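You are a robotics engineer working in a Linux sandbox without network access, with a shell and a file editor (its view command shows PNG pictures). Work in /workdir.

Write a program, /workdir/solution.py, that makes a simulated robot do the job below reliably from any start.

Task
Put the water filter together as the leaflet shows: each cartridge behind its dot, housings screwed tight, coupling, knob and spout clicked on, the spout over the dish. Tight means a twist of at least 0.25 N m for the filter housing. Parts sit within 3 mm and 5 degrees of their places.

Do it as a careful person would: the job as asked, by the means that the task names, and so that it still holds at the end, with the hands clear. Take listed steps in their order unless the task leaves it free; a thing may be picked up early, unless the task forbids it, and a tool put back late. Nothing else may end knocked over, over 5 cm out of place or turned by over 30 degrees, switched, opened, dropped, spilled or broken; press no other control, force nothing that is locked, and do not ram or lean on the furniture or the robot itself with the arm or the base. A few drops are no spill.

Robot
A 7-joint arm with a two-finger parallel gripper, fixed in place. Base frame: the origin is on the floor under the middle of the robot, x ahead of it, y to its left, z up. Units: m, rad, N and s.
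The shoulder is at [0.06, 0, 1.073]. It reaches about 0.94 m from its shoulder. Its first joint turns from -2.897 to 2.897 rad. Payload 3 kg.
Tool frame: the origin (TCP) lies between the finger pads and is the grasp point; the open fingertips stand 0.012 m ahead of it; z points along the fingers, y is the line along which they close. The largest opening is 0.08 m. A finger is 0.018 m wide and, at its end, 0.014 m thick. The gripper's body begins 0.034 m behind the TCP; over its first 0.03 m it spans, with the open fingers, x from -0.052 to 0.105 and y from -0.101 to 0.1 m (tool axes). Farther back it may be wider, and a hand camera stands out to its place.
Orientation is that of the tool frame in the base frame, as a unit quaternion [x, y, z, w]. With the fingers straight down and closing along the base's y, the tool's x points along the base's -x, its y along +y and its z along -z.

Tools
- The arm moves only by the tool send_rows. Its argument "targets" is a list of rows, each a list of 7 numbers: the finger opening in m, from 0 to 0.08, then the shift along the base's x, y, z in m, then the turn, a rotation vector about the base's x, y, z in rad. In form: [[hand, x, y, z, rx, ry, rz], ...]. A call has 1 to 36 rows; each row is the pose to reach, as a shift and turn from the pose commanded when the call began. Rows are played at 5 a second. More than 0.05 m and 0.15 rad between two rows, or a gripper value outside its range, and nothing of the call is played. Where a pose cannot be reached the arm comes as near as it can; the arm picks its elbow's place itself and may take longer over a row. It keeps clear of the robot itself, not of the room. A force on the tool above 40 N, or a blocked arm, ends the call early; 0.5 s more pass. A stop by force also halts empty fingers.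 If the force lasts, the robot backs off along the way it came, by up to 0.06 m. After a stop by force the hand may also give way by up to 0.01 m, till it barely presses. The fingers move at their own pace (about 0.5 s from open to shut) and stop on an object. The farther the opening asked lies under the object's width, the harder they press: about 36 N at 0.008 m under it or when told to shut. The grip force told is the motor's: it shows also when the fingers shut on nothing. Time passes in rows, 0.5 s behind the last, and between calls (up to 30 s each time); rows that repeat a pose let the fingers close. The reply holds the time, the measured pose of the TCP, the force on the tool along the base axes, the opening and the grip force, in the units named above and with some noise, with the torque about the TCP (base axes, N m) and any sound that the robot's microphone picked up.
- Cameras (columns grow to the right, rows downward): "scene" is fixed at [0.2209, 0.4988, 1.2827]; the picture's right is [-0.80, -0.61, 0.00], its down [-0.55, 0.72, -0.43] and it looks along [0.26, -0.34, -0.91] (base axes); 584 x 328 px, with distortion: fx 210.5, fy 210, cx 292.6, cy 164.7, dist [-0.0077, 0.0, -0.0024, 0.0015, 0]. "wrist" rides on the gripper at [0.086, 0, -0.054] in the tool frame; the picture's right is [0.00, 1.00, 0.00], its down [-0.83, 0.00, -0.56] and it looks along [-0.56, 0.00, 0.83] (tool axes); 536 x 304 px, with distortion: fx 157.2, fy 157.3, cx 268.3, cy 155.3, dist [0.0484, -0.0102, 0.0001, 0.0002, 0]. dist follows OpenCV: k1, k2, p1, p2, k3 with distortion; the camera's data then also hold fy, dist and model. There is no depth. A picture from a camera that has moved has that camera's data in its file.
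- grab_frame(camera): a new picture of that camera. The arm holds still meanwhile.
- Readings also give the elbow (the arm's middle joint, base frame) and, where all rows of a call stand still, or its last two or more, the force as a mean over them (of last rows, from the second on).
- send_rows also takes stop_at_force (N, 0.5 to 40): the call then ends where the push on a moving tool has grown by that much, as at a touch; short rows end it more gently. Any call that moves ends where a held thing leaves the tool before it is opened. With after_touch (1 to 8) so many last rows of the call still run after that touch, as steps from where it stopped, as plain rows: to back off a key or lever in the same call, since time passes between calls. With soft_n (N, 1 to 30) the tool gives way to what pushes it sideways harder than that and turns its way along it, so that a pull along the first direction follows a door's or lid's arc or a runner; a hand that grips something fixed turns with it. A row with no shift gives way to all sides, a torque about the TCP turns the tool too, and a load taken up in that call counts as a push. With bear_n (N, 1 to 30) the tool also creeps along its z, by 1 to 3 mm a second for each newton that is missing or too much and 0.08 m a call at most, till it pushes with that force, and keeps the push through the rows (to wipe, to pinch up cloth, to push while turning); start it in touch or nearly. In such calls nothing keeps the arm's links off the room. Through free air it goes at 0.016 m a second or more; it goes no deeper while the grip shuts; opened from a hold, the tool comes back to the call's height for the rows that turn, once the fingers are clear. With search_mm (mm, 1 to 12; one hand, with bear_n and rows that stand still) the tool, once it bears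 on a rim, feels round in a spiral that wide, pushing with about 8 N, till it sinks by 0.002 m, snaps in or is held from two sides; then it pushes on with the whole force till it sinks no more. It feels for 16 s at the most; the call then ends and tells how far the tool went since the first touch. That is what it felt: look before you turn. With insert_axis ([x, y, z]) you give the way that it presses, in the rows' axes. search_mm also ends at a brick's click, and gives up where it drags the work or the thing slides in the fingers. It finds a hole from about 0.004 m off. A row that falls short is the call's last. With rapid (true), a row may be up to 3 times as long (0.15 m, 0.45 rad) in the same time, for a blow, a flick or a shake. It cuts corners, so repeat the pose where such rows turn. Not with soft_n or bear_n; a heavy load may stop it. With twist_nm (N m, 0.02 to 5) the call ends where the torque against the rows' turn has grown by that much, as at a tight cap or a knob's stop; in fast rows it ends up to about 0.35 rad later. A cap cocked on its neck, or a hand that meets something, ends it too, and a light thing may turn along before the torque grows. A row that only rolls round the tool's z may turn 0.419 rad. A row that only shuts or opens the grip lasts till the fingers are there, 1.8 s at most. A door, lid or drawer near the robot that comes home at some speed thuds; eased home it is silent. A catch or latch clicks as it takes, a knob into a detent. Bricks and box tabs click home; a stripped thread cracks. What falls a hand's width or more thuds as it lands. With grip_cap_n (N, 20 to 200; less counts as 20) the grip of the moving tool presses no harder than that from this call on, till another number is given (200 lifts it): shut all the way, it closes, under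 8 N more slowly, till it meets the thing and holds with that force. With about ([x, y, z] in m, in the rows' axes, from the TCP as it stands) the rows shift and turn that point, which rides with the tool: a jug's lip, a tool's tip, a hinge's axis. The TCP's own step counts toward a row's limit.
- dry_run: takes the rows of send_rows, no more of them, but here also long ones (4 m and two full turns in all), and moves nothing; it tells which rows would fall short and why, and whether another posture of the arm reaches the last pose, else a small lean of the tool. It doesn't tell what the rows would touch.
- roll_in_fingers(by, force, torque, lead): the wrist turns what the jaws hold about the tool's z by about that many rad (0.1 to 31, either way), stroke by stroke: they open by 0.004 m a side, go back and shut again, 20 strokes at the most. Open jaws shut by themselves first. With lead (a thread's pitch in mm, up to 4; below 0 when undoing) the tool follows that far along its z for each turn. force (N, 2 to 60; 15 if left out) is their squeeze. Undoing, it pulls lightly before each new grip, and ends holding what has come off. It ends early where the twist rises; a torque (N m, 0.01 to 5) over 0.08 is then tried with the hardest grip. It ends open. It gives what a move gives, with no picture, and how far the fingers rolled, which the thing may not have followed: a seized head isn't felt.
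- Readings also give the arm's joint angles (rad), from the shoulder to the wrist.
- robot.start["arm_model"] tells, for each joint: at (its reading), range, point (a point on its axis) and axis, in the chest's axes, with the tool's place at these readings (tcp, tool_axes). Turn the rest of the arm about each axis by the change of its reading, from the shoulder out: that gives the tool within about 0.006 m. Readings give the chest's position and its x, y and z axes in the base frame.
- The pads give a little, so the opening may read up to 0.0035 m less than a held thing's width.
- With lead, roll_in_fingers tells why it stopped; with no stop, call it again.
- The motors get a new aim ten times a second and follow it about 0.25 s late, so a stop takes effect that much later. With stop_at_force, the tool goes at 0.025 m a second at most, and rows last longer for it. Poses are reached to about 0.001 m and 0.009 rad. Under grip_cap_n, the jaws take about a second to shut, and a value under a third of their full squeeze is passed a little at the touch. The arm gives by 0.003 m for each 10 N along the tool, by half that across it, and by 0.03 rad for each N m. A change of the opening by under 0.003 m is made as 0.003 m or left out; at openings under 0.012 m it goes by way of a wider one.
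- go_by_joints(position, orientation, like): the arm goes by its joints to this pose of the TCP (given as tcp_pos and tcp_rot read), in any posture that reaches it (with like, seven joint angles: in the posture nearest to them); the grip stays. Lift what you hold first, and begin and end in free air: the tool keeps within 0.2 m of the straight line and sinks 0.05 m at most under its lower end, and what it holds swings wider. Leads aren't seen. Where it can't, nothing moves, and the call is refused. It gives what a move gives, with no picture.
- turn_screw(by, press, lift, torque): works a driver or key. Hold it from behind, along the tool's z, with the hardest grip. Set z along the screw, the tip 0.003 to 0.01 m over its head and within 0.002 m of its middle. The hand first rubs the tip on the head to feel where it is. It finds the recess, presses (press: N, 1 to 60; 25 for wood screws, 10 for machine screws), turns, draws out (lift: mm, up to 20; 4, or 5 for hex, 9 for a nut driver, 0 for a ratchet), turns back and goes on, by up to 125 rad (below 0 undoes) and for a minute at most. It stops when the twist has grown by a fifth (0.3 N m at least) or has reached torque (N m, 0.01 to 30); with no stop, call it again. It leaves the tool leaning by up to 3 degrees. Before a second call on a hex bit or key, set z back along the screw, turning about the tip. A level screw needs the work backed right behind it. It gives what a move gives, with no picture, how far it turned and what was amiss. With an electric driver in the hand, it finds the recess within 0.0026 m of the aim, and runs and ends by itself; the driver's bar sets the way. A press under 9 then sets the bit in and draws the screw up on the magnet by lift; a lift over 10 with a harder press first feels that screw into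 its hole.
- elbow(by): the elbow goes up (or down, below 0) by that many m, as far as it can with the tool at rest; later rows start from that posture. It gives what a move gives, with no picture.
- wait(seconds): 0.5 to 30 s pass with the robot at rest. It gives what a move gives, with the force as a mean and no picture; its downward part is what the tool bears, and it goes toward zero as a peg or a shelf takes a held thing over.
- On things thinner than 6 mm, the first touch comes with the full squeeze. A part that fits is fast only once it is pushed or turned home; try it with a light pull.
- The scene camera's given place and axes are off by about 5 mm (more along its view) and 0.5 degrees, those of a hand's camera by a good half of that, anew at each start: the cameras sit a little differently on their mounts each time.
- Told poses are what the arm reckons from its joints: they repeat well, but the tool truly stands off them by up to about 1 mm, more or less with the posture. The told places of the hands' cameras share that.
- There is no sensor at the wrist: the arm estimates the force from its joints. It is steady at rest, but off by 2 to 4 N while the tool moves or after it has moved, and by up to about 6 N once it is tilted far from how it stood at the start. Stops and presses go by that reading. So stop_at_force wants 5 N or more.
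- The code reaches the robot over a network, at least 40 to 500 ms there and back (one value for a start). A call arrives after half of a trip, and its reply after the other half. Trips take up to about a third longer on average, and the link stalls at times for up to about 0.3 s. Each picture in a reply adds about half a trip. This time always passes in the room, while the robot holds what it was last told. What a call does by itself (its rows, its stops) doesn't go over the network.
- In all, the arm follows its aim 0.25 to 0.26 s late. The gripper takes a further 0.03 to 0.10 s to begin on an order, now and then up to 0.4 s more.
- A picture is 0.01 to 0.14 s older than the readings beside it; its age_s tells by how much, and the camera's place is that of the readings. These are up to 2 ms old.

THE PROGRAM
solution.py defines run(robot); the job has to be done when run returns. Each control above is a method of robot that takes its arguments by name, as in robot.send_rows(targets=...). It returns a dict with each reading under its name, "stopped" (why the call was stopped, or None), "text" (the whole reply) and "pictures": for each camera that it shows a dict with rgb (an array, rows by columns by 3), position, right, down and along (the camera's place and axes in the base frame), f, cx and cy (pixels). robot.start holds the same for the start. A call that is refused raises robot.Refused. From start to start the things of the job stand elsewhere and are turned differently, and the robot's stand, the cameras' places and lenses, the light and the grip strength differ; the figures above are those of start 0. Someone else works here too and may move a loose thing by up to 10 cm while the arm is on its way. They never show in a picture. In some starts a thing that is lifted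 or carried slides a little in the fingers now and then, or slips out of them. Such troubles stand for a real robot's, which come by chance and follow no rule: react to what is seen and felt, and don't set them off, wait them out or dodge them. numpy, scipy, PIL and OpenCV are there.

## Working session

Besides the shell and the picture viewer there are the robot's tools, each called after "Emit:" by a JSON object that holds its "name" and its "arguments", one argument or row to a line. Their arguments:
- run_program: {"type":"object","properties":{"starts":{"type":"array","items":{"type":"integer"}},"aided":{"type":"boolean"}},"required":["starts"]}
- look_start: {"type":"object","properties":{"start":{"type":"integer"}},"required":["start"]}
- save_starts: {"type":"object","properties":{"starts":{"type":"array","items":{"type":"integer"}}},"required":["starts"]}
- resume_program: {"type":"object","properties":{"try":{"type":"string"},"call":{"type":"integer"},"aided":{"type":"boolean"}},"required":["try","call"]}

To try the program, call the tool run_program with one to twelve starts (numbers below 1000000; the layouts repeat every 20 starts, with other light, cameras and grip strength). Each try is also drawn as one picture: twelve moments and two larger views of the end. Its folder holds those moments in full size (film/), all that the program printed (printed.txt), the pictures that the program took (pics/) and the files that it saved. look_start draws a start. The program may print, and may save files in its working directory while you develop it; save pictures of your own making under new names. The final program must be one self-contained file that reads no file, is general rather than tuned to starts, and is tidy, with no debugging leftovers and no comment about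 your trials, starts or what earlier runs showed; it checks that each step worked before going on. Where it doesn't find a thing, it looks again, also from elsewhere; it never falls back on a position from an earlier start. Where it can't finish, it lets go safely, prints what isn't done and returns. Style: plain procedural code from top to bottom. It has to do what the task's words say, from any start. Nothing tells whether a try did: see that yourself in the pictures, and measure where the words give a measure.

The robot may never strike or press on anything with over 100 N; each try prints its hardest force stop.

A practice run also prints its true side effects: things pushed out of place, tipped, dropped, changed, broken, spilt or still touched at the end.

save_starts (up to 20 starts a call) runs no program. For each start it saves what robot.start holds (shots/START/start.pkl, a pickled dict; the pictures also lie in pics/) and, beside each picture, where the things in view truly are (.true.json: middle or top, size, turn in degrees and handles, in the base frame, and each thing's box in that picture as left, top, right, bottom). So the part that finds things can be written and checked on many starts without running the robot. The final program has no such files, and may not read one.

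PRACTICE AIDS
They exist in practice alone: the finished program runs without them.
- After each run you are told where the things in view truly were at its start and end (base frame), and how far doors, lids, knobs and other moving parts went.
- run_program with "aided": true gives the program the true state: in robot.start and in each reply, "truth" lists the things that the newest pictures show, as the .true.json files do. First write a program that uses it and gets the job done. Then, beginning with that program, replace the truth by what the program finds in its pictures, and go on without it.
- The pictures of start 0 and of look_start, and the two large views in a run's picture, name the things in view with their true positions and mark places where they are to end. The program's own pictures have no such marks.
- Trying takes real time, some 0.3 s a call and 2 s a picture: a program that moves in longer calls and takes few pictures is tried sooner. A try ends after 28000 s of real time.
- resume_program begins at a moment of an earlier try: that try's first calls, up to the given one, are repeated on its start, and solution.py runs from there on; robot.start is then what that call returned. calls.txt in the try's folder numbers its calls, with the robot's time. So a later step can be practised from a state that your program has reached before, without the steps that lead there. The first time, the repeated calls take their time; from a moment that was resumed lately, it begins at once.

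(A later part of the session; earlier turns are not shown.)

Emit:
{"name": "run_program", "arguments": {
  "starts": [124,125,126,127,128,129,130,131,132,133,134,135],
  "aided": false
}}

```text
start 124: the program ran to its end; ended at 1584 s after 850 calls; force stops 0; side effects: none; picture: runs/044_start124/film.png
truly, at the start (base frame, m): water filter base middle [0.505, 0.289, 0.744], turned -91.0 degrees; housing seal middle [0.338, 0.681, 0.734], turned 1.0 degrees; sediment cartridge middle [0.422, 0.519, 0.775], turned 1.0 degrees; cartridge cap middle [0.365, 0.039, 0.733], turned -5.0 degrees; housing seal middle [0.34, 0.596, 0.734], turned 1.0 degrees; carbon cartridge middle [0.418, 0.678, 0.775], turned 1.0 degrees; cartridge cap middle [0.358, -0.031, 0.733], turned -5.0 degrees; housing seal middle [0.343, 0.511, 0.734], turned 1.0 degrees; ceramic cartridge middle [0.42, 0.598, 0.775], turned 1.0 degrees; cartridge cap middle [0.352, -0.1, 0.733], turned -5.0 degrees; drip dish middle [0.44, 0.022, 0.733], turned -5.0 degrees; drip grille middle [0.429, -0.097, 0.736], turned -5.0 degrees; filter housing middle [0.498, 0.685, 0.79], turned 1.0 degrees; filter housing middle [0.5, 0.6, 0.79], turned 1.0 degrees; filter housing middle [0.503, 0.516, 0.79], turned 1.0 degrees; inlet coupling middle [0.519, 0.03, 0.738], turned -5.0 degrees
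truly, at the end (base frame, m): water filter base middle [0.505, 0.29, 0.744], turned -91.0 degrees; housing seal middle [0.54, 0.383, 0.752], turned -34.0 degrees; sediment cartridge middle [0.54, 0.383, 0.801], turned -40.0 degrees; cartridge cap middle [0.54, 0.382, 0.851], turned 1.0 degrees; housing seal middle [0.539, 0.303, 0.752], turned -29.0 degrees; carbon cartridge middle [0.538, 0.301, 0.801], turned 58.0 degrees; cartridge cap middle [0.538, 0.3, 0.851], turned -1.0 degrees; housing seal middle [0.537, 0.223, 0.752], turned -29.0 degrees; ceramic cartridge middle [0.537, 0.222, 0.801], turned 31.0 degrees; cartridge cap middle [0.537, 0.222, 0.851], turned -2.0 degrees; drip dish middle [0.457, 0.163, 0.737], turned 78.0 degrees; drip grille middle [0.457, 0.163, 0.746], turned -65.0 degrees; filter housing middle [0.54, 0.382, 0.82], turned 131.0 degrees; filter housing middle [0.538, 0.302, 0.82], turned 120.0 degrees; filter housing middle [0.536, 0.222, 0.82], turned 124.0 degrees; inlet coupling middle [0.541, 0.432, 0.764], turned 170.0 degrees
The water filter is put together.

start 125: the program ran to its end; ended at 1462 s after 865 calls; force stops 1, the hardest at 40 N; side effects: none; picture: runs/044_start125/film.png
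truly, at the start (base frame, m): water filter base middle [0.429, 0.139, 0.744], turned -88.0 degrees; housing seal middle [0.252, 0.565, 0.734], turned -1.0 degrees; sediment cartridge middle [0.328, 0.398, 0.775], turned -1.0 degrees; cartridge cap middle [0.253, -0.141, 0.733], turned 5.0 degrees; housing seal middle [0.25, 0.48, 0.734], turned -1.0 degrees; carbon cartridge middle [0.332, 0.558, 0.775], turned -1.0 degrees; cartridge cap middle [0.259, -0.211, 0.733], turned 5.0 degrees; housing seal middle [0.248, 0.395, 0.734], turned -1.0 degrees; ceramic cartridge middle [0.33, 0.478, 0.775], turned -1.0 degrees; cartridge cap middle [0.265, -0.281, 0.733], turned 5.0 degrees; drip dish middle [0.33, -0.145, 0.733], turned 5.0 degrees; drip grille middle [0.34, -0.264, 0.736], turned 5.0 degrees; filter housing middle [0.412, 0.561, 0.79], turned -1.0 degrees; filter housing middle [0.41, 0.476, 0.79], turned -1.0 degrees; filter housing middle [0.408, 0.391, 0.79], turned -1.0 degrees; inlet coupling middle [0.406, -0.123, 0.738], turned 5.0 degrees
truly, at the end (base frame, m): water filter base middle [0.429, 0.14, 0.744], turned -88.0 degrees; housing seal middle [0.46, 0.234, 0.752], turned -26.0 degrees; sediment cartridge middle [0.46, 0.235, 0.801], turned -12.0 degrees; cartridge cap middle [0.46, 0.234, 0.851], turned 59.0 degrees; housing seal middle [0.461, 0.153, 0.752], turned 34.0 degrees; carbon cartridge middle [0.462, 0.154, 0.801], turned 57.0 degrees; cartridge cap middle [0.462, 0.154, 0.851], turned 23.0 degrees; housing seal middle [0.464, 0.074, 0.752], turned 30.0 degrees; ceramic cartridge middle [0.465, 0.072, 0.801], turned 30.0 degrees; cartridge cap middle [0.465, 0.072, 0.851], turned 32.0 degrees; drip dish middle [0.388,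 0.011, 0.737], turned -4.0 degrees; drip grille middle [0.389, 0.01, 0.746], turned 76.0 degrees; filter housing middle [0.459, 0.234, 0.82], turned 117.0 degrees; filter housing middle [0.461, 0.154, 0.82], turned 119.0 degrees; filter housing middle [0.464, 0.074, 0.82], turned 126.0 degrees; inlet coupling middle [0.457, 0.284, 0.764], turned 122.0 degrees
The water filter is put together.

start 126: the program ran to its end; ended at 1454 s after 823 calls; force stops 0; side effects: none; picture: runs/044_start126/film.png
truly, at the start (base frame, m): water filter base middle [0.584, 0.148, 0.744], turned -73.0 degrees; housing seal middle [0.414, 0.59, 0.734], turned -6.0 degrees; sediment cartridge middle [0.477, 0.418, 0.775], turned -6.0 degrees; cartridge cap middle [0.404, -0.151, 0.733], turned 4.0 degrees; housing seal middle [0.405, 0.505, 0.734], turned -6.0 degrees; carbon cartridge middle [0.493, 0.577, 0.775], turned -6.0 degrees; cartridge cap middle [0.408, -0.221, 0.733], turned 4.0 degrees; housing seal middle [0.397, 0.421, 0.734], turned -6.0 degrees; ceramic cartridge middle [0.485, 0.497, 0.775], turned -6.0 degrees; cartridge cap middle [0.413, -0.291, 0.733], turned 4.0 degrees; drip dish middle [0.48, -0.157, 0.733], turned 4.0 degrees; drip grille middle [0.488, -0.276, 0.736], turned 4.0 degrees; filter housing middle [0.573, 0.574, 0.79], turned -6.0 degrees; filter housing middle [0.564, 0.489, 0.79], turned -6.0 degrees; filter housing middle [0.556, 0.405, 0.79], turned -6.0 degrees; inlet coupling middle [0.557, -0.137, 0.738], turned 4.0 degrees
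truly, at the end (base frame, m): water filter base middle [0.584, 0.149, 0.744], turned -73.0 degrees; housing seal middle [0.589, 0.247, 0.752], turned -11.0 degrees; sediment cartridge middle [0.59, 0.248, 0.801], turned -16.0 degrees; cartridge cap middle [0.59, 0.248, 0.851], turned 31.0 degrees; housing seal middle [0.612, 0.171, 0.752], turned -12.0 degrees; carbon cartridge middle [0.612, 0.169, 0.801], turned 79.0 degrees; cartridge cap middle [0.612, 0.169, 0.851], turned 23.0 degrees; housing seal middle [0.634, 0.093, 0.752], turned 48.0 degrees; ceramic cartridge middle [0.633, 0.093, 0.801], turned 37.0 degrees; cartridge cap middle [0.634, 0.093, 0.851], turned 31.0 degrees; drip dish middle [0.577, 0.013, 0.737], turned 84.0 degrees; drip grille middle [0.578, 0.013, 0.746], turned -51.0 degrees; filter housing middle [0.588, 0.247, 0.82], turned 137.0 degrees; filter housing middle [0.611, 0.17, 0.82], turned 138.0 degrees; filter housing middle [0.634, 0.094, 0.82], turned 147.0 degrees; inlet coupling middle [0.574, 0.295, 0.764], turned 157.0 degrees
The water filter is put together.

start 127: the program ran to its end; ended at 1485 s after 814 calls; force stops 0; side effects: none; picture: runs/044_start127/film.png
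truly, at the start (base frame, m): water filter base middle [0.404, 0.243, 0.744], turned -94.0 degrees; housing seal middle [0.247, 0.666, 0.734], turned -1.0 degrees; sediment cartridge middle [0.324, 0.5, 0.775], turned -1.0 degrees; cartridge cap middle [0.242, -0.033, 0.733], turned 6.0 degrees; housing seal middle [0.246, 0.581, 0.734], turned -1.0 degrees; carbon cartridge middle [0.327, 0.66, 0.775], turned -1.0 degrees; cartridge cap middle [0.25, -0.103, 0.733], turned 6.0 degrees; housing seal middle [0.244, 0.496, 0.734], turned -1.0 degrees; ceramic cartridge middle [0.326, 0.58, 0.775], turned -1.0 degrees; cartridge cap middle [0.258, -0.172, 0.733], turned 6.0 degrees; drip dish middle [0.319, -0.035, 0.733], turned 6.0 degrees; drip grille middle [0.332, -0.154, 0.736], turned 6.0 degrees; filter housing middle [0.407, 0.664, 0.79], turned -1.0 degrees; filter housing middle [0.405, 0.579, 0.79], turned -1.0 degrees; filter housing middle [0.404, 0.494, 0.79], turned -1.0 degrees; inlet coupling middle [0.395, -0.011, 0.738], turned 6.0 degrees
truly, at the end (base frame, m): water filter base middle [0.403, 0.243, 0.744], turned -94.0 degrees; housing seal middle [0.443, 0.334, 0.752], turned -32.0 degrees; sediment cartridge middle [0.441, 0.334, 0.801], turned -7.0 degrees; cartridge cap middle [0.441, 0.334, 0.851], turned 13.0 degrees; housing seal middle [0.437, 0.254, 0.752], turned -36.0 degrees; carbon cartridge middle [0.437, 0.254, 0.801], turned 47.0 degrees; cartridge cap middle [0.437, 0.254, 0.851], turned 45.0 degrees; housing seal middle [0.431, 0.174, 0.752], turned 25.0 degrees; ceramic cartridge middle [0.429, 0.173, 0.801], turned 19.0 degrees; cartridge cap middle [0.43, 0.172, 0.851], turned 28.0 degrees; drip dish middle [0.348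, 0.119, 0.737], turned 10.0 degrees; drip grille middle [0.348, 0.119, 0.746], turned 61.0 degrees; filter housing middle [0.442, 0.333, 0.82], turned 107.0 degrees; filter housing middle [0.436, 0.253, 0.82], turned 110.0 degrees; filter housing middle [0.43, 0.173, 0.82], turned 114.0 degrees; inlet coupling middle [0.446, 0.383, 0.764], turned 110.0 degrees
The water filter is put together.

start 128: the program ran to its end; ended at 1393 s after 844 calls; force stops 0; side effects: none; picture: runs/044_start128/film.png
truly, at the start (base frame, m): water filter base middle [0.421, 0.429, 0.744], turned -37.0 degrees; housing seal middle [-0.018, 0.587, 0.734], turned 43.0 degrees; sediment cartridge middle [0.153, 0.52, 0.775], turned 43.0 degrees; cartridge cap middle [0.453, 0.103, 0.733], turned 48.0 degrees; housing seal middle [0.04, 0.525, 0.734], turned 43.0 degrees; carbon cartridge middle [0.044, 0.638, 0.775], turned 43.0 degrees; cartridge cap middle [0.505, 0.057, 0.733], turned 48.0 degrees; housing seal middle [0.098, 0.462, 0.734], turned 43.0 degrees; ceramic cartridge middle [0.099, 0.579, 0.775], turned 43.0 degrees; cartridge cap middle [0.558, 0.01, 0.733], turned 48.0 degrees; drip dish middle [0.511, 0.154, 0.733], turned 48.0 degrees; drip grille middle [0.601, 0.074, 0.736], turned 48.0 degrees; filter housing middle [0.1, 0.696, 0.79], turned 43.0 degrees; filter housing middle [0.157, 0.633, 0.79], turned 43.0 degrees; filter housing middle [0.215, 0.571, 0.79], turned 43.0 degrees; inlet coupling middle [0.552, 0.222, 0.738], turned 48.0 degrees
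truly, at the end (base frame, m): water filter base middle [0.419, 0.429, 0.744], turned -38.0 degrees; housing seal middle [0.366, 0.513, 0.752], turned 19.0 degrees; sediment cartridge middle [0.366, 0.513, 0.801], turned 17.0 degrees; cartridge cap middle [0.366, 0.512, 0.851], turned 69.0 degrees; housing seal middle [0.429, 0.464, 0.752], turned 23.0 degrees; carbon cartridge middle [0.43, 0.463, 0.801], turned 109.0 degrees; cartridge cap middle [0.43, 0.463, 0.851], turned 64.0 degrees; housing seal middle [0.493, 0.415, 0.752], turned 79.0 degrees; ceramic cartridge middle [0.493, 0.415, 0.801], turned 84.0 degrees; cartridge cap middle [0.493, 0.414, 0.851], turned -72.0 degrees; drip dish middle [0.493, 0.315, 0.737], turned 127.0 degrees; drip grille middle [0.494, 0.316, 0.746], turned -42.0 degrees; filter housing middle [0.366, 0.512, 0.82], turned -175.0 degrees; filter housing middle [0.429, 0.463, 0.82], turned -172.0 degrees; filter housing middle [0.492, 0.414, 0.82], turned -165.0 degrees; inlet coupling middle [0.326, 0.542, 0.764], turned -165.0 degrees
The water filter is put together.

start 129: the program ran to its end; ended at 1419 s after 817 calls; force stops 0; side effects: none; picture: runs/044_start129/film.png
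truly, at the start (base frame, m): water filter base middle [0.579, 0.298, 0.744], turned -102.0 degrees; housing seal middle [0.4, 0.7, 0.734], turned 0.0 degrees; sediment cartridge middle [0.48, 0.535, 0.775], turned 0.0 degrees; cartridge cap middle [0.401, 0.047, 0.733], turned -5.0 degrees; housing seal middle [0.4, 0.615, 0.734], turned 0.0 degrees; carbon cartridge middle [0.48, 0.695, 0.775], turned 0.0 degrees; cartridge cap middle [0.395, -0.023, 0.733], turned -5.0 degrees; housing seal middle [0.4, 0.53, 0.734], turned 0.0 degrees; ceramic cartridge middle [0.48, 0.615, 0.775], turned 0.0 degrees; cartridge cap middle [0.39, -0.093, 0.733], turned -5.0 degrees; drip dish middle [0.476, 0.031, 0.733], turned -5.0 degrees; drip grille middle [0.466, -0.089, 0.736], turned -5.0 degrees; filter housing middle [0.56, 0.7, 0.79], turned 0.0 degrees; filter housing middle [0.56, 0.615, 0.79], turned 0.0 degrees; filter housing middle [0.56, 0.53, 0.79], turned 0.0 degrees; inlet coupling middle [0.555, 0.04, 0.738], turned -5.0 degrees
truly, at the end (base frame, m): water filter base middle [0.58, 0.299, 0.744], turned -102.0 degrees; housing seal middle [0.632, 0.384, 0.752], turned -43.0 degrees; sediment cartridge middle [0.631, 0.382, 0.801], turned -32.0 degrees; cartridge cap middle [0.632, 0.381, 0.851], turned -24.0 degrees; housing seal middle [0.615, 0.305, 0.752], turned -39.0 degrees; carbon cartridge middle [0.615, 0.306, 0.801], turned 34.0 degrees; cartridge cap middle [0.615, 0.306, 0.851], turned -12.0 degrees; housing seal middle [0.599, 0.227, 0.752], turned 18.0 degrees; ceramic cartridge middle [0.599, 0.226, 0.801], turned 23.0 degrees; cartridge cap middle [0.599, 0.227, 0.851], turned 9.0 degrees; drip dish middle [0.51, 0.183, 0.737],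 turned 39.0 degrees; drip grille middle [0.511, 0.183, 0.746], turned -80.0 degrees; filter housing middle [0.631, 0.383, 0.82], turned 107.0 degrees; filter housing middle [0.614, 0.305, 0.82], turned 112.0 degrees; filter housing middle [0.598, 0.227, 0.82], turned 118.0 degrees; inlet coupling middle [0.641, 0.432, 0.764], turned 175.0 degrees
sediment: the part doesn't line up with its seat
The water filter is put together.

start 130: the program ran to its end; ended at 1356 s after 837 calls; force stops 0; side effects: none; picture: runs/044_start130/film.png
truly, at the start (base frame, m): water filter base middle [0.451, 0.155, 0.744], turned -98.0 degrees; housing seal middle [0.249, 0.567, 0.734], turned 4.0 degrees; sediment cartridge middle [0.341, 0.409, 0.775], turned 4.0 degrees; cartridge cap middle [0.241, -0.148, 0.733], turned 7.0 degrees; housing seal middle [0.255, 0.483, 0.734], turned 4.0 degrees; carbon cartridge middle [0.329, 0.568, 0.775], turned 4.0 degrees; cartridge cap middle [0.249, -0.217, 0.733], turned 7.0 degrees; housing seal middle [0.262, 0.398, 0.734], turned 4.0 degrees; ceramic cartridge middle [0.335, 0.489, 0.775], turned 4.0 degrees; cartridge cap middle [0.258, -0.287, 0.733], turned 7.0 degrees; drip dish middle [0.317, -0.148, 0.733], turned 7.0 degrees; drip grille middle [0.332, -0.268, 0.736], turned 7.0 degrees; filter housing middle [0.408, 0.579, 0.79], turned 4.0 degrees; filter housing middle [0.415, 0.495, 0.79], turned 4.0 degrees; filter housing middle [0.421, 0.41, 0.79], turned 4.0 degrees; inlet coupling middle [0.393, -0.124, 0.738], turned 7.0 degrees
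truly, at the end (base frame, m): water filter base middle [0.45, 0.155, 0.744], turned -98.0 degrees; housing seal middle [0.497, 0.242, 0.752], turned -37.0 degrees; sediment cartridge middle [0.497, 0.242, 0.801], turned -29.0 degrees; cartridge cap middle [0.498, 0.243, 0.851], turned 24.0 degrees; housing seal middle [0.485, 0.163, 0.752], turned 21.0 degrees; carbon cartridge middle [0.485, 0.163, 0.801], turned 52.0 degrees; cartridge cap middle [0.484, 0.163, 0.851], turned 18.0 degrees; housing seal middle [0.474, 0.084, 0.752], turned -39.0 degrees; ceramic cartridge middle [0.474, 0.084, 0.801], turned 26.0 degrees; cartridge cap middle [0.474, 0.084, 0.851], turned 10.0 degrees; drip dish middle [0.387, 0.035, 0.737], turned 29.0 degrees; drip grille middle [0.388, 0.035, 0.746], turned 74.0 degrees; filter housing middle [0.496, 0.242, 0.82], turned 112.0 degrees; filter housing middle [0.484, 0.163, 0.82], turned 117.0 degrees; filter housing middle [0.473, 0.084, 0.82], turned 121.0 degrees; inlet coupling middle [0.503, 0.291, 0.764], turned 92.0 degrees
The water filter is put together.

start 131: the program ran to its end; ended at 1387 s after 847 calls; force stops 1, the hardest at 44 N; side effects: none; picture: runs/044_start131/film.png
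truly, at the start (base frame, m): water filter base middle [0.436, 0.255, 0.744], turned -94.0 degrees; housing seal middle [0.249, 0.664, 0.734], turned 3.0 degrees; sediment cartridge middle [0.339, 0.504, 0.775], turned 3.0 degrees; cartridge cap middle [0.232, -0.012, 0.733], turned 2.0 degrees; housing seal middle [0.254, 0.579, 0.734], turned 3.0 degrees; carbon cartridge middle [0.329, 0.664, 0.775], turned 3.0 degrees; cartridge cap middle [0.234, -0.082, 0.733], turned 2.0 degrees; housing seal middle [0.259, 0.494, 0.734], turned 3.0 degrees; ceramic cartridge middle [0.334, 0.584, 0.775], turned 3.0 degrees; cartridge cap middle [0.237, -0.152, 0.733], turned 2.0 degrees; drip dish middle [0.309, -0.02, 0.733], turned 2.0 degrees; drip grille middle [0.312, -0.14, 0.736], turned 2.0 degrees; filter housing middle [0.408, 0.673, 0.79], turned 3.0 degrees; filter housing middle [0.414, 0.589, 0.79], turned 3.0 degrees; filter housing middle [0.419, 0.504, 0.79], turned 3.0 degrees; inlet coupling middle [0.386, -0.002, 0.738], turned 2.0 degrees
truly, at the end (base frame, m): water filter base middle [0.437, 0.256, 0.744], turned -95.0 degrees; housing seal middle [0.477, 0.347, 0.752], turned -32.0 degrees; sediment cartridge middle [0.477, 0.347, 0.801], turned -18.0 degrees; cartridge cap middle [0.476, 0.347, 0.851], turned 16.0 degrees; housing seal middle [0.471, 0.266, 0.752], turned 25.0 degrees; carbon cartridge middle [0.471, 0.267, 0.801], turned 51.0 degrees; cartridge cap middle [0.471, 0.267, 0.851], turned 37.0 degrees; housing seal middle [0.464, 0.186, 0.752], turned -35.0 degrees; ceramic cartridge middle [0.465, 0.187, 0.801], turned 24.0 degrees; cartridge cap middle [0.466, 0.187, 0.851], turned 37.0 degrees; drip dish middle [0.382,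 0.132, 0.737], turned 46.0 degrees; drip grille middle [0.382, 0.131, 0.746], turned 12.0 degrees; filter housing middle [0.477, 0.346, 0.82], turned 110.0 degrees; filter housing middle [0.47, 0.266, 0.82], turned 114.0 degrees; filter housing middle [0.464, 0.187, 0.82], turned 120.0 degrees; inlet coupling middle [0.481, 0.396, 0.764], turned 178.0 degrees
The water filter is put together.

start 132: the program ran to its end; ended at 1386 s after 776 calls; force stops 0; side effects: none; picture: runs/044_start132/film.png
truly, at the start (base frame, m): water filter base middle [0.601, 0.207, 0.744], turned -92.0 degrees; housing seal middle [0.408, 0.623, 0.734], turned -2.0 degrees; sediment cartridge middle [0.483, 0.456, 0.775], turned -2.0 degrees; cartridge cap middle [0.402, -0.061, 0.733], turned -1.0 degrees; housing seal middle [0.406, 0.538, 0.734], turned -2.0 degrees; carbon cartridge middle [0.488, 0.616, 0.775], turned -2.0 degrees; cartridge cap middle [0.401, -0.131, 0.733], turned -1.0 degrees; housing seal middle [0.403, 0.453, 0.734], turned -2.0 degrees; ceramic cartridge middle [0.486, 0.536, 0.775], turned -2.0 degrees; cartridge cap middle [0.4, -0.201, 0.733], turned -1.0 degrees; drip dish middle [0.478, -0.072, 0.733], turned -1.0 degrees; drip grille middle [0.477, -0.192, 0.736], turned -1.0 degrees; filter housing middle [0.568, 0.619, 0.79], turned -2.0 degrees; filter housing middle [0.566, 0.534, 0.79], turned -2.0 degrees; filter housing middle [0.563, 0.449, 0.79], turned -2.0 degrees; inlet coupling middle [0.556, -0.057, 0.738], turned -1.0 degrees
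truly, at the end (base frame, m): water filter base middle [0.601, 0.207, 0.744], turned -93.0 degrees; housing seal middle [0.639, 0.299, 0.752], turned -36.0 degrees; sediment cartridge middle [0.639, 0.3, 0.801], turned -37.0 degrees; cartridge cap middle [0.639, 0.299, 0.851], turned 8.0 degrees; housing seal middle [0.635, 0.218, 0.752], turned 24.0 degrees; carbon cartridge middle [0.636, 0.219, 0.801], turned 61.0 degrees; cartridge cap middle [0.636, 0.219, 0.851], turned 3.0 degrees; housing seal middle [0.631, 0.139, 0.752], turned 27.0 degrees; ceramic cartridge middle [0.63, 0.14, 0.801], turned 19.0 degrees; cartridge cap middle [0.631, 0.14, 0.851], turned 12.0 degrees; drip dish middle [0.55, 0.082, 0.737], turned 81.0 degrees; drip grille middle [0.55, 0.082, 0.746], turned -66.0 degrees; filter housing middle [0.639, 0.298, 0.82], turned 122.0 degrees; filter housing middle [0.635, 0.219, 0.82], turned 124.0 degrees; filter housing middle [0.63, 0.139, 0.82], turned 132.0 degrees; inlet coupling middle [0.641, 0.348, 0.764], turned 152.0 degrees
The water filter is put together.

start 133: the program ran to its end; ended at 1532 s after 934 calls; force stops 0; side effects: none; picture: runs/044_start133/film.png
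truly, at the start (base frame, m): water filter base middle [0.501, 0.308, 0.744], turned -93.0 degrees; housing seal middle [0.309, 0.715, 0.734], turned -5.0 degrees; sediment cartridge middle [0.374, 0.543, 0.775], turned -5.0 degrees; cartridge cap middle [0.291, 0.055, 0.733], turned 0.0 degrees; housing seal middle [0.301, 0.63, 0.734], turned -5.0 degrees; carbon cartridge middle [0.388, 0.702, 0.775], turned -5.0 degrees; cartridge cap middle [0.291, -0.015, 0.733], turned 0.0 degrees; housing seal middle [0.294, 0.545, 0.734], turned -5.0 degrees; ceramic cartridge middle [0.381, 0.623, 0.775], turned -5.0 degrees; cartridge cap middle [0.291, -0.085, 0.733], turned 0.0 degrees; drip dish middle [0.367, 0.045, 0.733], turned 0.0 degrees; drip grille middle [0.367, -0.075, 0.736], turned 0.0 degrees; filter housing middle [0.468, 0.7, 0.79], turned -5.0 degrees; filter housing middle [0.461, 0.616, 0.79], turned -5.0 degrees; filter housing middle [0.453, 0.531, 0.79], turned -5.0 degrees; inlet coupling middle [0.445, 0.06, 0.738], turned 0.0 degrees
truly, at the end (base frame, m): water filter base middle [0.501, 0.31, 0.744], turned -93.0 degrees; housing seal middle [0.539, 0.402, 0.752], turned -29.0 degrees; sediment cartridge middle [0.539, 0.402, 0.801], turned -22.0 degrees; cartridge cap middle [0.54, 0.402, 0.851], turned 8.0 degrees; housing seal middle [0.535, 0.322, 0.752], turned -29.0 degrees; carbon cartridge middle [0.535, 0.322, 0.801], turned 62.0 degrees; cartridge cap middle [0.535, 0.322, 0.851], turned 2.0 degrees; housing seal middle [0.531, 0.242, 0.752], turned 23.0 degrees; ceramic cartridge middle [0.532, 0.241, 0.801], turned 19.0 degrees; cartridge cap middle [0.531, 0.241, 0.851], turned 33.0 degrees; drip dish middle [0.45, 0.184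, 0.737], turned -11.0 degrees; drip grille middle [0.451, 0.184, 0.746], turned -3.0 degrees; filter housing middle [0.538, 0.401, 0.82], turned 121.0 degrees; filter housing middle [0.534, 0.321, 0.82], turned 110.0 degrees; filter housing middle [0.53, 0.241, 0.82], turned 113.0 degrees; inlet coupling middle [0.54, 0.451, 0.764], turned -174.0 degrees
cap 2: the cap 2 doesn't sit in its place
The water filter is put together.

start 134: the program ran to its end; ended at 1436 s after 820 calls; force stops 0; side effects: none; picture: runs/044_start134/film.png
truly, at the start (base frame, m): water filter base middle [0.547, 0.14, 0.744], turned -90.0 degrees; housing seal middle [0.342, 0.582, 0.734], turned 3.0 degrees; sediment cartridge middle [0.429, 0.42, 0.775], turned 3.0 degrees; cartridge cap middle [0.371, -0.119, 0.733], turned -12.0 degrees; housing seal middle [0.346, 0.497, 0.734], turned 3.0 degrees; carbon cartridge middle [0.422, 0.58, 0.775], turned 3.0 degrees; cartridge cap middle [0.356, -0.187, 0.733], turned -12.0 degrees; housing seal middle [0.35, 0.412, 0.734], turned 3.0 degrees; ceramic cartridge middle [0.426, 0.5, 0.775], turned 3.0 degrees; cartridge cap middle [0.341, -0.255, 0.733], turned -12.0 degrees; drip dish middle [0.443, -0.145, 0.733], turned -12.0 degrees; drip grille middle [0.417, -0.262, 0.736], turned -12.0 degrees; filter housing middle [0.502, 0.589, 0.79], turned 3.0 degrees; filter housing middle [0.506, 0.504, 0.79], turned 3.0 degrees; filter housing middle [0.509, 0.419, 0.79], turned 3.0 degrees; inlet coupling middle [0.523, -0.147, 0.738], turned -12.0 degrees
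truly, at the end (base frame, m): water filter base middle [0.547, 0.141, 0.744], turned -90.0 degrees; housing seal middle [0.581, 0.234, 0.752], turned -29.0 degrees; sediment cartridge middle [0.581, 0.234, 0.801], turned -17.0 degrees; cartridge cap middle [0.582, 0.234, 0.851], turned 9.0 degrees; housing seal middle [0.581, 0.154, 0.752], turned -32.0 degrees; carbon cartridge middle [0.58, 0.154, 0.801], turned 64.0 degrees; cartridge cap middle [0.581, 0.154, 0.851], turned 4.0 degrees; housing seal middle [0.58, 0.074, 0.752], turned -33.0 degrees; ceramic cartridge middle [0.58, 0.073, 0.801], turned 23.0 degrees; cartridge cap middle [0.58, 0.072, 0.851], turned 15.0 degrees; drip dish middle [0.502, 0.012, 0.737], turned 81.0 degrees; drip grille middle [0.502, 0.013, 0.746], turned -97.0 degrees; filter housing middle [0.581, 0.234, 0.82], turned 123.0 degrees; filter housing middle [0.58, 0.154, 0.82], turned 127.0 degrees; filter housing middle [0.58, 0.074, 0.82], turned 134.0 degrees; inlet coupling middle [0.581, 0.284, 0.764], turned 120.0 degrees
The water filter is put together.

start 135: the program ran to its end; ended at 1611 s after 825 calls; force stops 0; side effects: none; picture: runs/044_start135/film.png
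truly, at the start (base frame, m): water filter base middle [0.565, 0.154, 0.744], turned -82.0 degrees; housing seal middle [0.401, 0.566, 0.734], turned -1.0 degrees; sediment cartridge middle [0.477, 0.4, 0.775], turned -1.0 degrees; cartridge cap middle [0.388, -0.119, 0.733], turned 0.0 degrees; housing seal middle [0.399, 0.481, 0.734], turned -1.0 degrees; carbon cartridge middle [0.48, 0.559, 0.775], turned -1.0 degrees; cartridge cap middle [0.388, -0.189, 0.733], turned 0.0 degrees; housing seal middle [0.397, 0.396, 0.734], turned -1.0 degrees; ceramic cartridge middle [0.479, 0.48, 0.775], turned -1.0 degrees; cartridge cap middle [0.387, -0.259, 0.733], turned 0.0 degrees; drip dish middle [0.464, -0.129, 0.733], turned 0.0 degrees; drip grille middle [0.463, -0.249, 0.736], turned 0.0 degrees; filter housing middle [0.561, 0.563, 0.79], turned -1.0 degrees; filter housing middle [0.559, 0.478, 0.79], turned -1.0 degrees; filter housing middle [0.557, 0.393, 0.79], turned -1.0 degrees; inlet coupling middle [0.542, -0.115, 0.738], turned 0.0 degrees
truly, at the end (base frame, m): water filter base middle [0.566, 0.153, 0.744], turned -81.0 degrees; housing seal middle [0.585, 0.251, 0.752], turned -21.0 degrees; sediment cartridge middle [0.584, 0.252, 0.801], turned -22.0 degrees; cartridge cap middle [0.584, 0.252, 0.851], turned 24.0 degrees; housing seal middle [0.597, 0.171, 0.752], turned 23.0 degrees; carbon cartridge middle [0.596, 0.17, 0.801], turned 74.0 degrees; cartridge cap middle [0.597, 0.17, 0.851], turned 24.0 degrees; housing seal middle [0.609, 0.092, 0.752], turned 24.0 degrees; ceramic cartridge middle [0.609, 0.093, 0.801], turned 34.0 degrees; cartridge cap middle [0.61, 0.093, 0.851], turned 18.0 degrees; drip dish middle [0.541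, 0.02, 0.737], turned 87.0 degrees; drip grille middle [0.54, 0.021, 0.746], turned -65.0 degrees; filter housing middle [0.584, 0.25, 0.82], turned 134.0 degrees; filter housing middle [0.596, 0.171, 0.82], turned 138.0 degrees; filter housing middle [0.608, 0.092, 0.82], turned 144.0 degrees; inlet coupling middle [0.577, 0.3, 0.764], turned 142.0 degrees
The water filter is put together.
```

```bash
cd /workdir && cat t2.py && ls runs/044_start124 && ls runs/044_start124/film && python -c "
from PIL import Image; print(Image.open('runs/044_start124/film.png').size)" && cmp solution.py solution_044.py && echo same
```

```text
import cv2,glob,numpy as np
ims=[]
for s in range(112,124):
    im=cv2.imread(f'runs/041_start{s}/film.png')
    im=im[618:981,640:1280]
    im=cv2.resize(im,(600,340)); cv2.putText(im,str(s),(5,20),0,0.7,(0,255,255),2); ims.append(im)
cv2.imwrite('v/b.png',np.vstack([np.hstack(ims[i:i+3]) for i in range(0,12,3)]))
calls.txt
film
film.png
pics
printed.txt
solution.py
00_0s.png
01_47s.png
02_100s.png
03_161s.png
04_254s.png
05_388s.png
06_534s.png
07_695s.png
08_858s.png
09_1058s.png
10_1330s.png
11_1584s.png
(1280, 1000)
same
```

View /workdir/runs/044_start124/film.png

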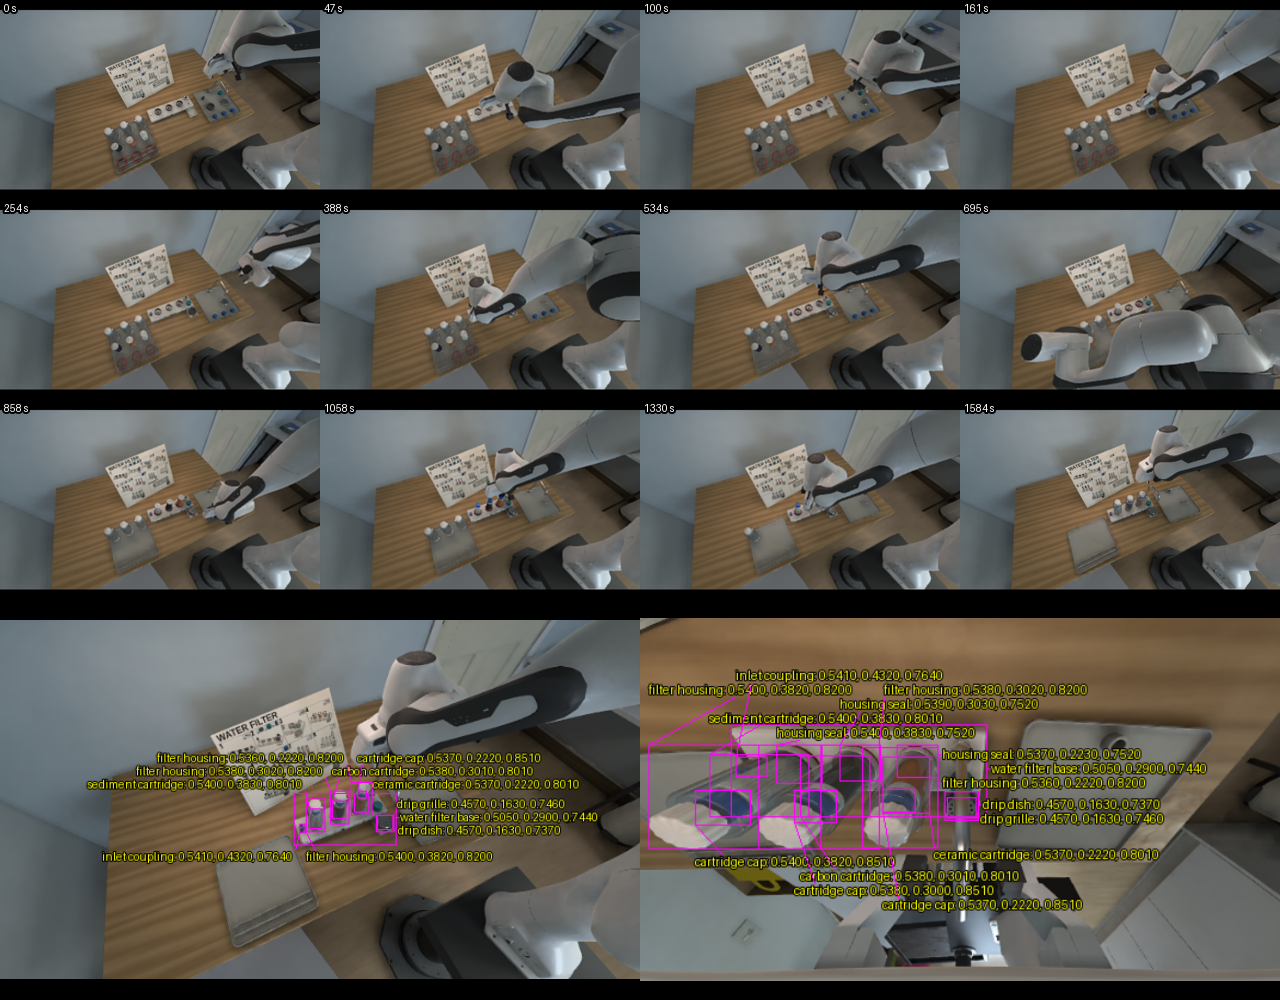

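```bash
cd /workdir && head -5 runs/044_start124/calls.txt && tail -25 runs/044_start124/calls.txt | cut -c1-260 && ls runs/044_start124/pics | tail -5 && ls runs/044_start124/pics | wc -l && python -c "
from PIL import Image; import glob
print(Image.open(sorted(glob.glob('runs/044_start124/film/*'))[-1]).size)"; for s in $(seq 124 135); do echo "$s: $(cat runs/044_start$s/printed.txt | tr '\n' '|')"; done
```

```text
1 1.5 s send_rows
2 3.5 s go_by_joints
3 4.8 s send_rows
4 5.1 s grab_frame
5 7.3 s go_by_joints
826 1542.6 s grab_frame
827 1544.8 s send_rows
828 1546.8 s send_rows
829 1549.0 s send_rows
830 1549.3 s grab_frame
831 1551.5 s send_rows
832 1553.1 s go_by_joints
833 1554.3 s send_rows
834 1554.6 s grab_frame
835 1557.9 s send_rows
836 1559.9 s send_rows
837 1560.2 s grab_frame
838 1562.1 s send_rows
839 1563.3 s send_rows
840 1566.6 s send_rows
841 1568.4 s send_rows
842 1570.3 s send_rows
843 1571.7 s send_rows
844 1573.1 s send_rows
845 1574.5 s send_rows
846 1576.4 s send_rows
847 1578.0 s send_rows
848 1579.2 s send_rows
849 1581.1 s send_rows
850 1583.9 s send_rows
895_wrist.png
899_wrist.json
899_wrist.png
902_wrist.json
902_wrist.png
258
(640, 400)
124: The water filter is put together.|
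125: The water filter is put together.|
126: The water filter is put together.|
127: The water filter is put together.|
128: The water filter is put together.|
129: sediment: the part doesn't line up with its seat|The water filter is put together.|
130: The water filter is put together.|
131: The water filter is put together.|
132: The water filter is put together.|
133: cap 2: the cap 2 doesn't sit in its place|The water filter is put together.|
134: The water filter is put together.|
135: The water filter is put together.|
```

```bash
cd /workdir && sed -i 's/range(112,124)/range(124,136)/; s/041_start/044_start/' t2.py && python t2.py
```

```text
(no output)
```

View /workdir/v/b.png

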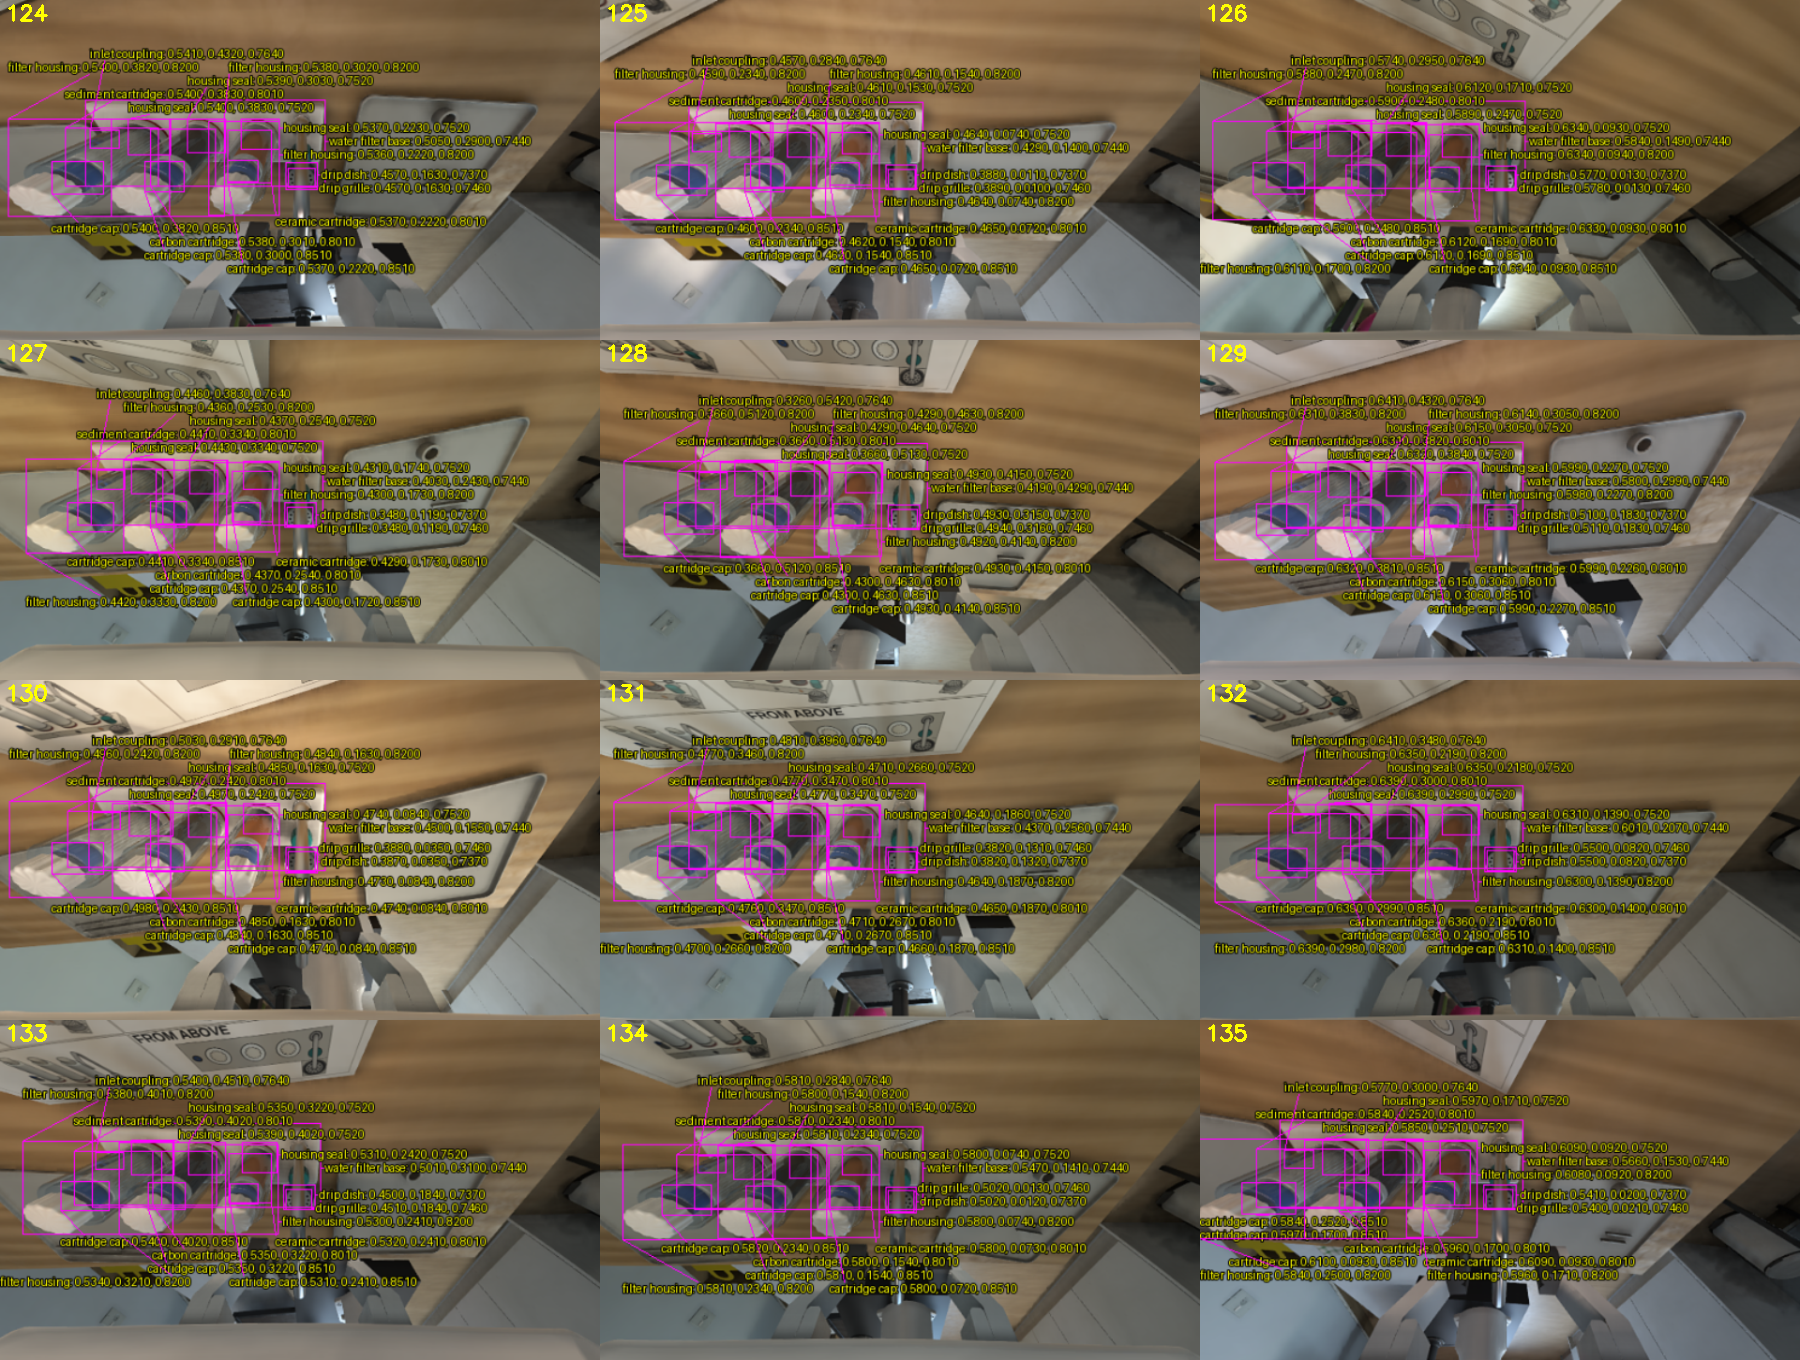

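```bash
cd /workdir && cat > t12.py <<'E'
import cv2,glob,json,numpy as np
base={124:(.505,.29,-91),125:(.429,.14,-88),126:(.584,.149,-73),127:(.403,.243,-94),128:(.419,.429,-38),129:(.58,.299,-102),130:(.45,.155,-98),131:(.437,.256,-95),132:(.601,.207,-93),133:(.501,.31,-93),134:(.547,.141,-90),135:(.566,.153,-81)}
ims=[];ims2=[]
for s in base:
    im=cv2.imread(sorted(glob.glob(f'runs/044_start{s}/film/*'))[-1])
    hsv=cv2.cvtColor(im,cv2.COLOR_BGR2HSV)
    im=im[110:330,170:530]
    im=cv2.resize(im,(630,385),interpolation=cv2.INTER_CUBIC); im=cv2.convertScaleAbs(im,alpha=1.3); cv2.putText(im,str(s),(5,20),0,0.7,(0,255,255),2); ims.append(im)
    p=sorted(glob.glob(f'runs/044_start{s}/pics/*_wrist.png'))
    a=cv2.imread(p[5])[60:250,130:410]; b=cv2.imread(p[-1])[40:304,100:436]
    im=np.hstack([cv2.resize(a,(330,260),interpolation=cv2.INTER_CUBIC),cv2.resize(b,(330,260),interpolation=cv2.INTER_CUBIC)]); cv2.putText(im,str(s),(5,20),0,0.7,(0,255,255),2); ims2.append(im)
cv2.imwrite('v/c.png',np.vstack([np.hstack(ims[i:i+3]) for i in range(0,12,3)]))
cv2.imwrite('v/d.png',np.vstack([np.hstack(ims2[i:i+3]) for i in range(0,12,3)]))
E
python t12.py; for s in 125 131; do awk '{print $4,$5,$6,$7,$8}' runs/044_start$s/calls.txt | sort | uniq -c; done; for s in $(seq 124 135); do echo -n "$s rolls: "; grep -c roll_in runs/044_start$s/calls.txt; done
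```

```text
     54 go_by_joints    
    137 grab_frame    
      3 roll_in_fingers    
    671 send_rows    
     51 go_by_joints    
    136 grab_frame    
      3 roll_in_fingers    
    657 send_rows    
124 rolls: 3
125 rolls: 3
126 rolls: 3
127 rolls: 3
128 rolls: 3
129 rolls: 3
130 rolls: 3
131 rolls: 3
132 rolls: 3
133 rolls: 4
134 rolls: 3
135 rolls: 3
```

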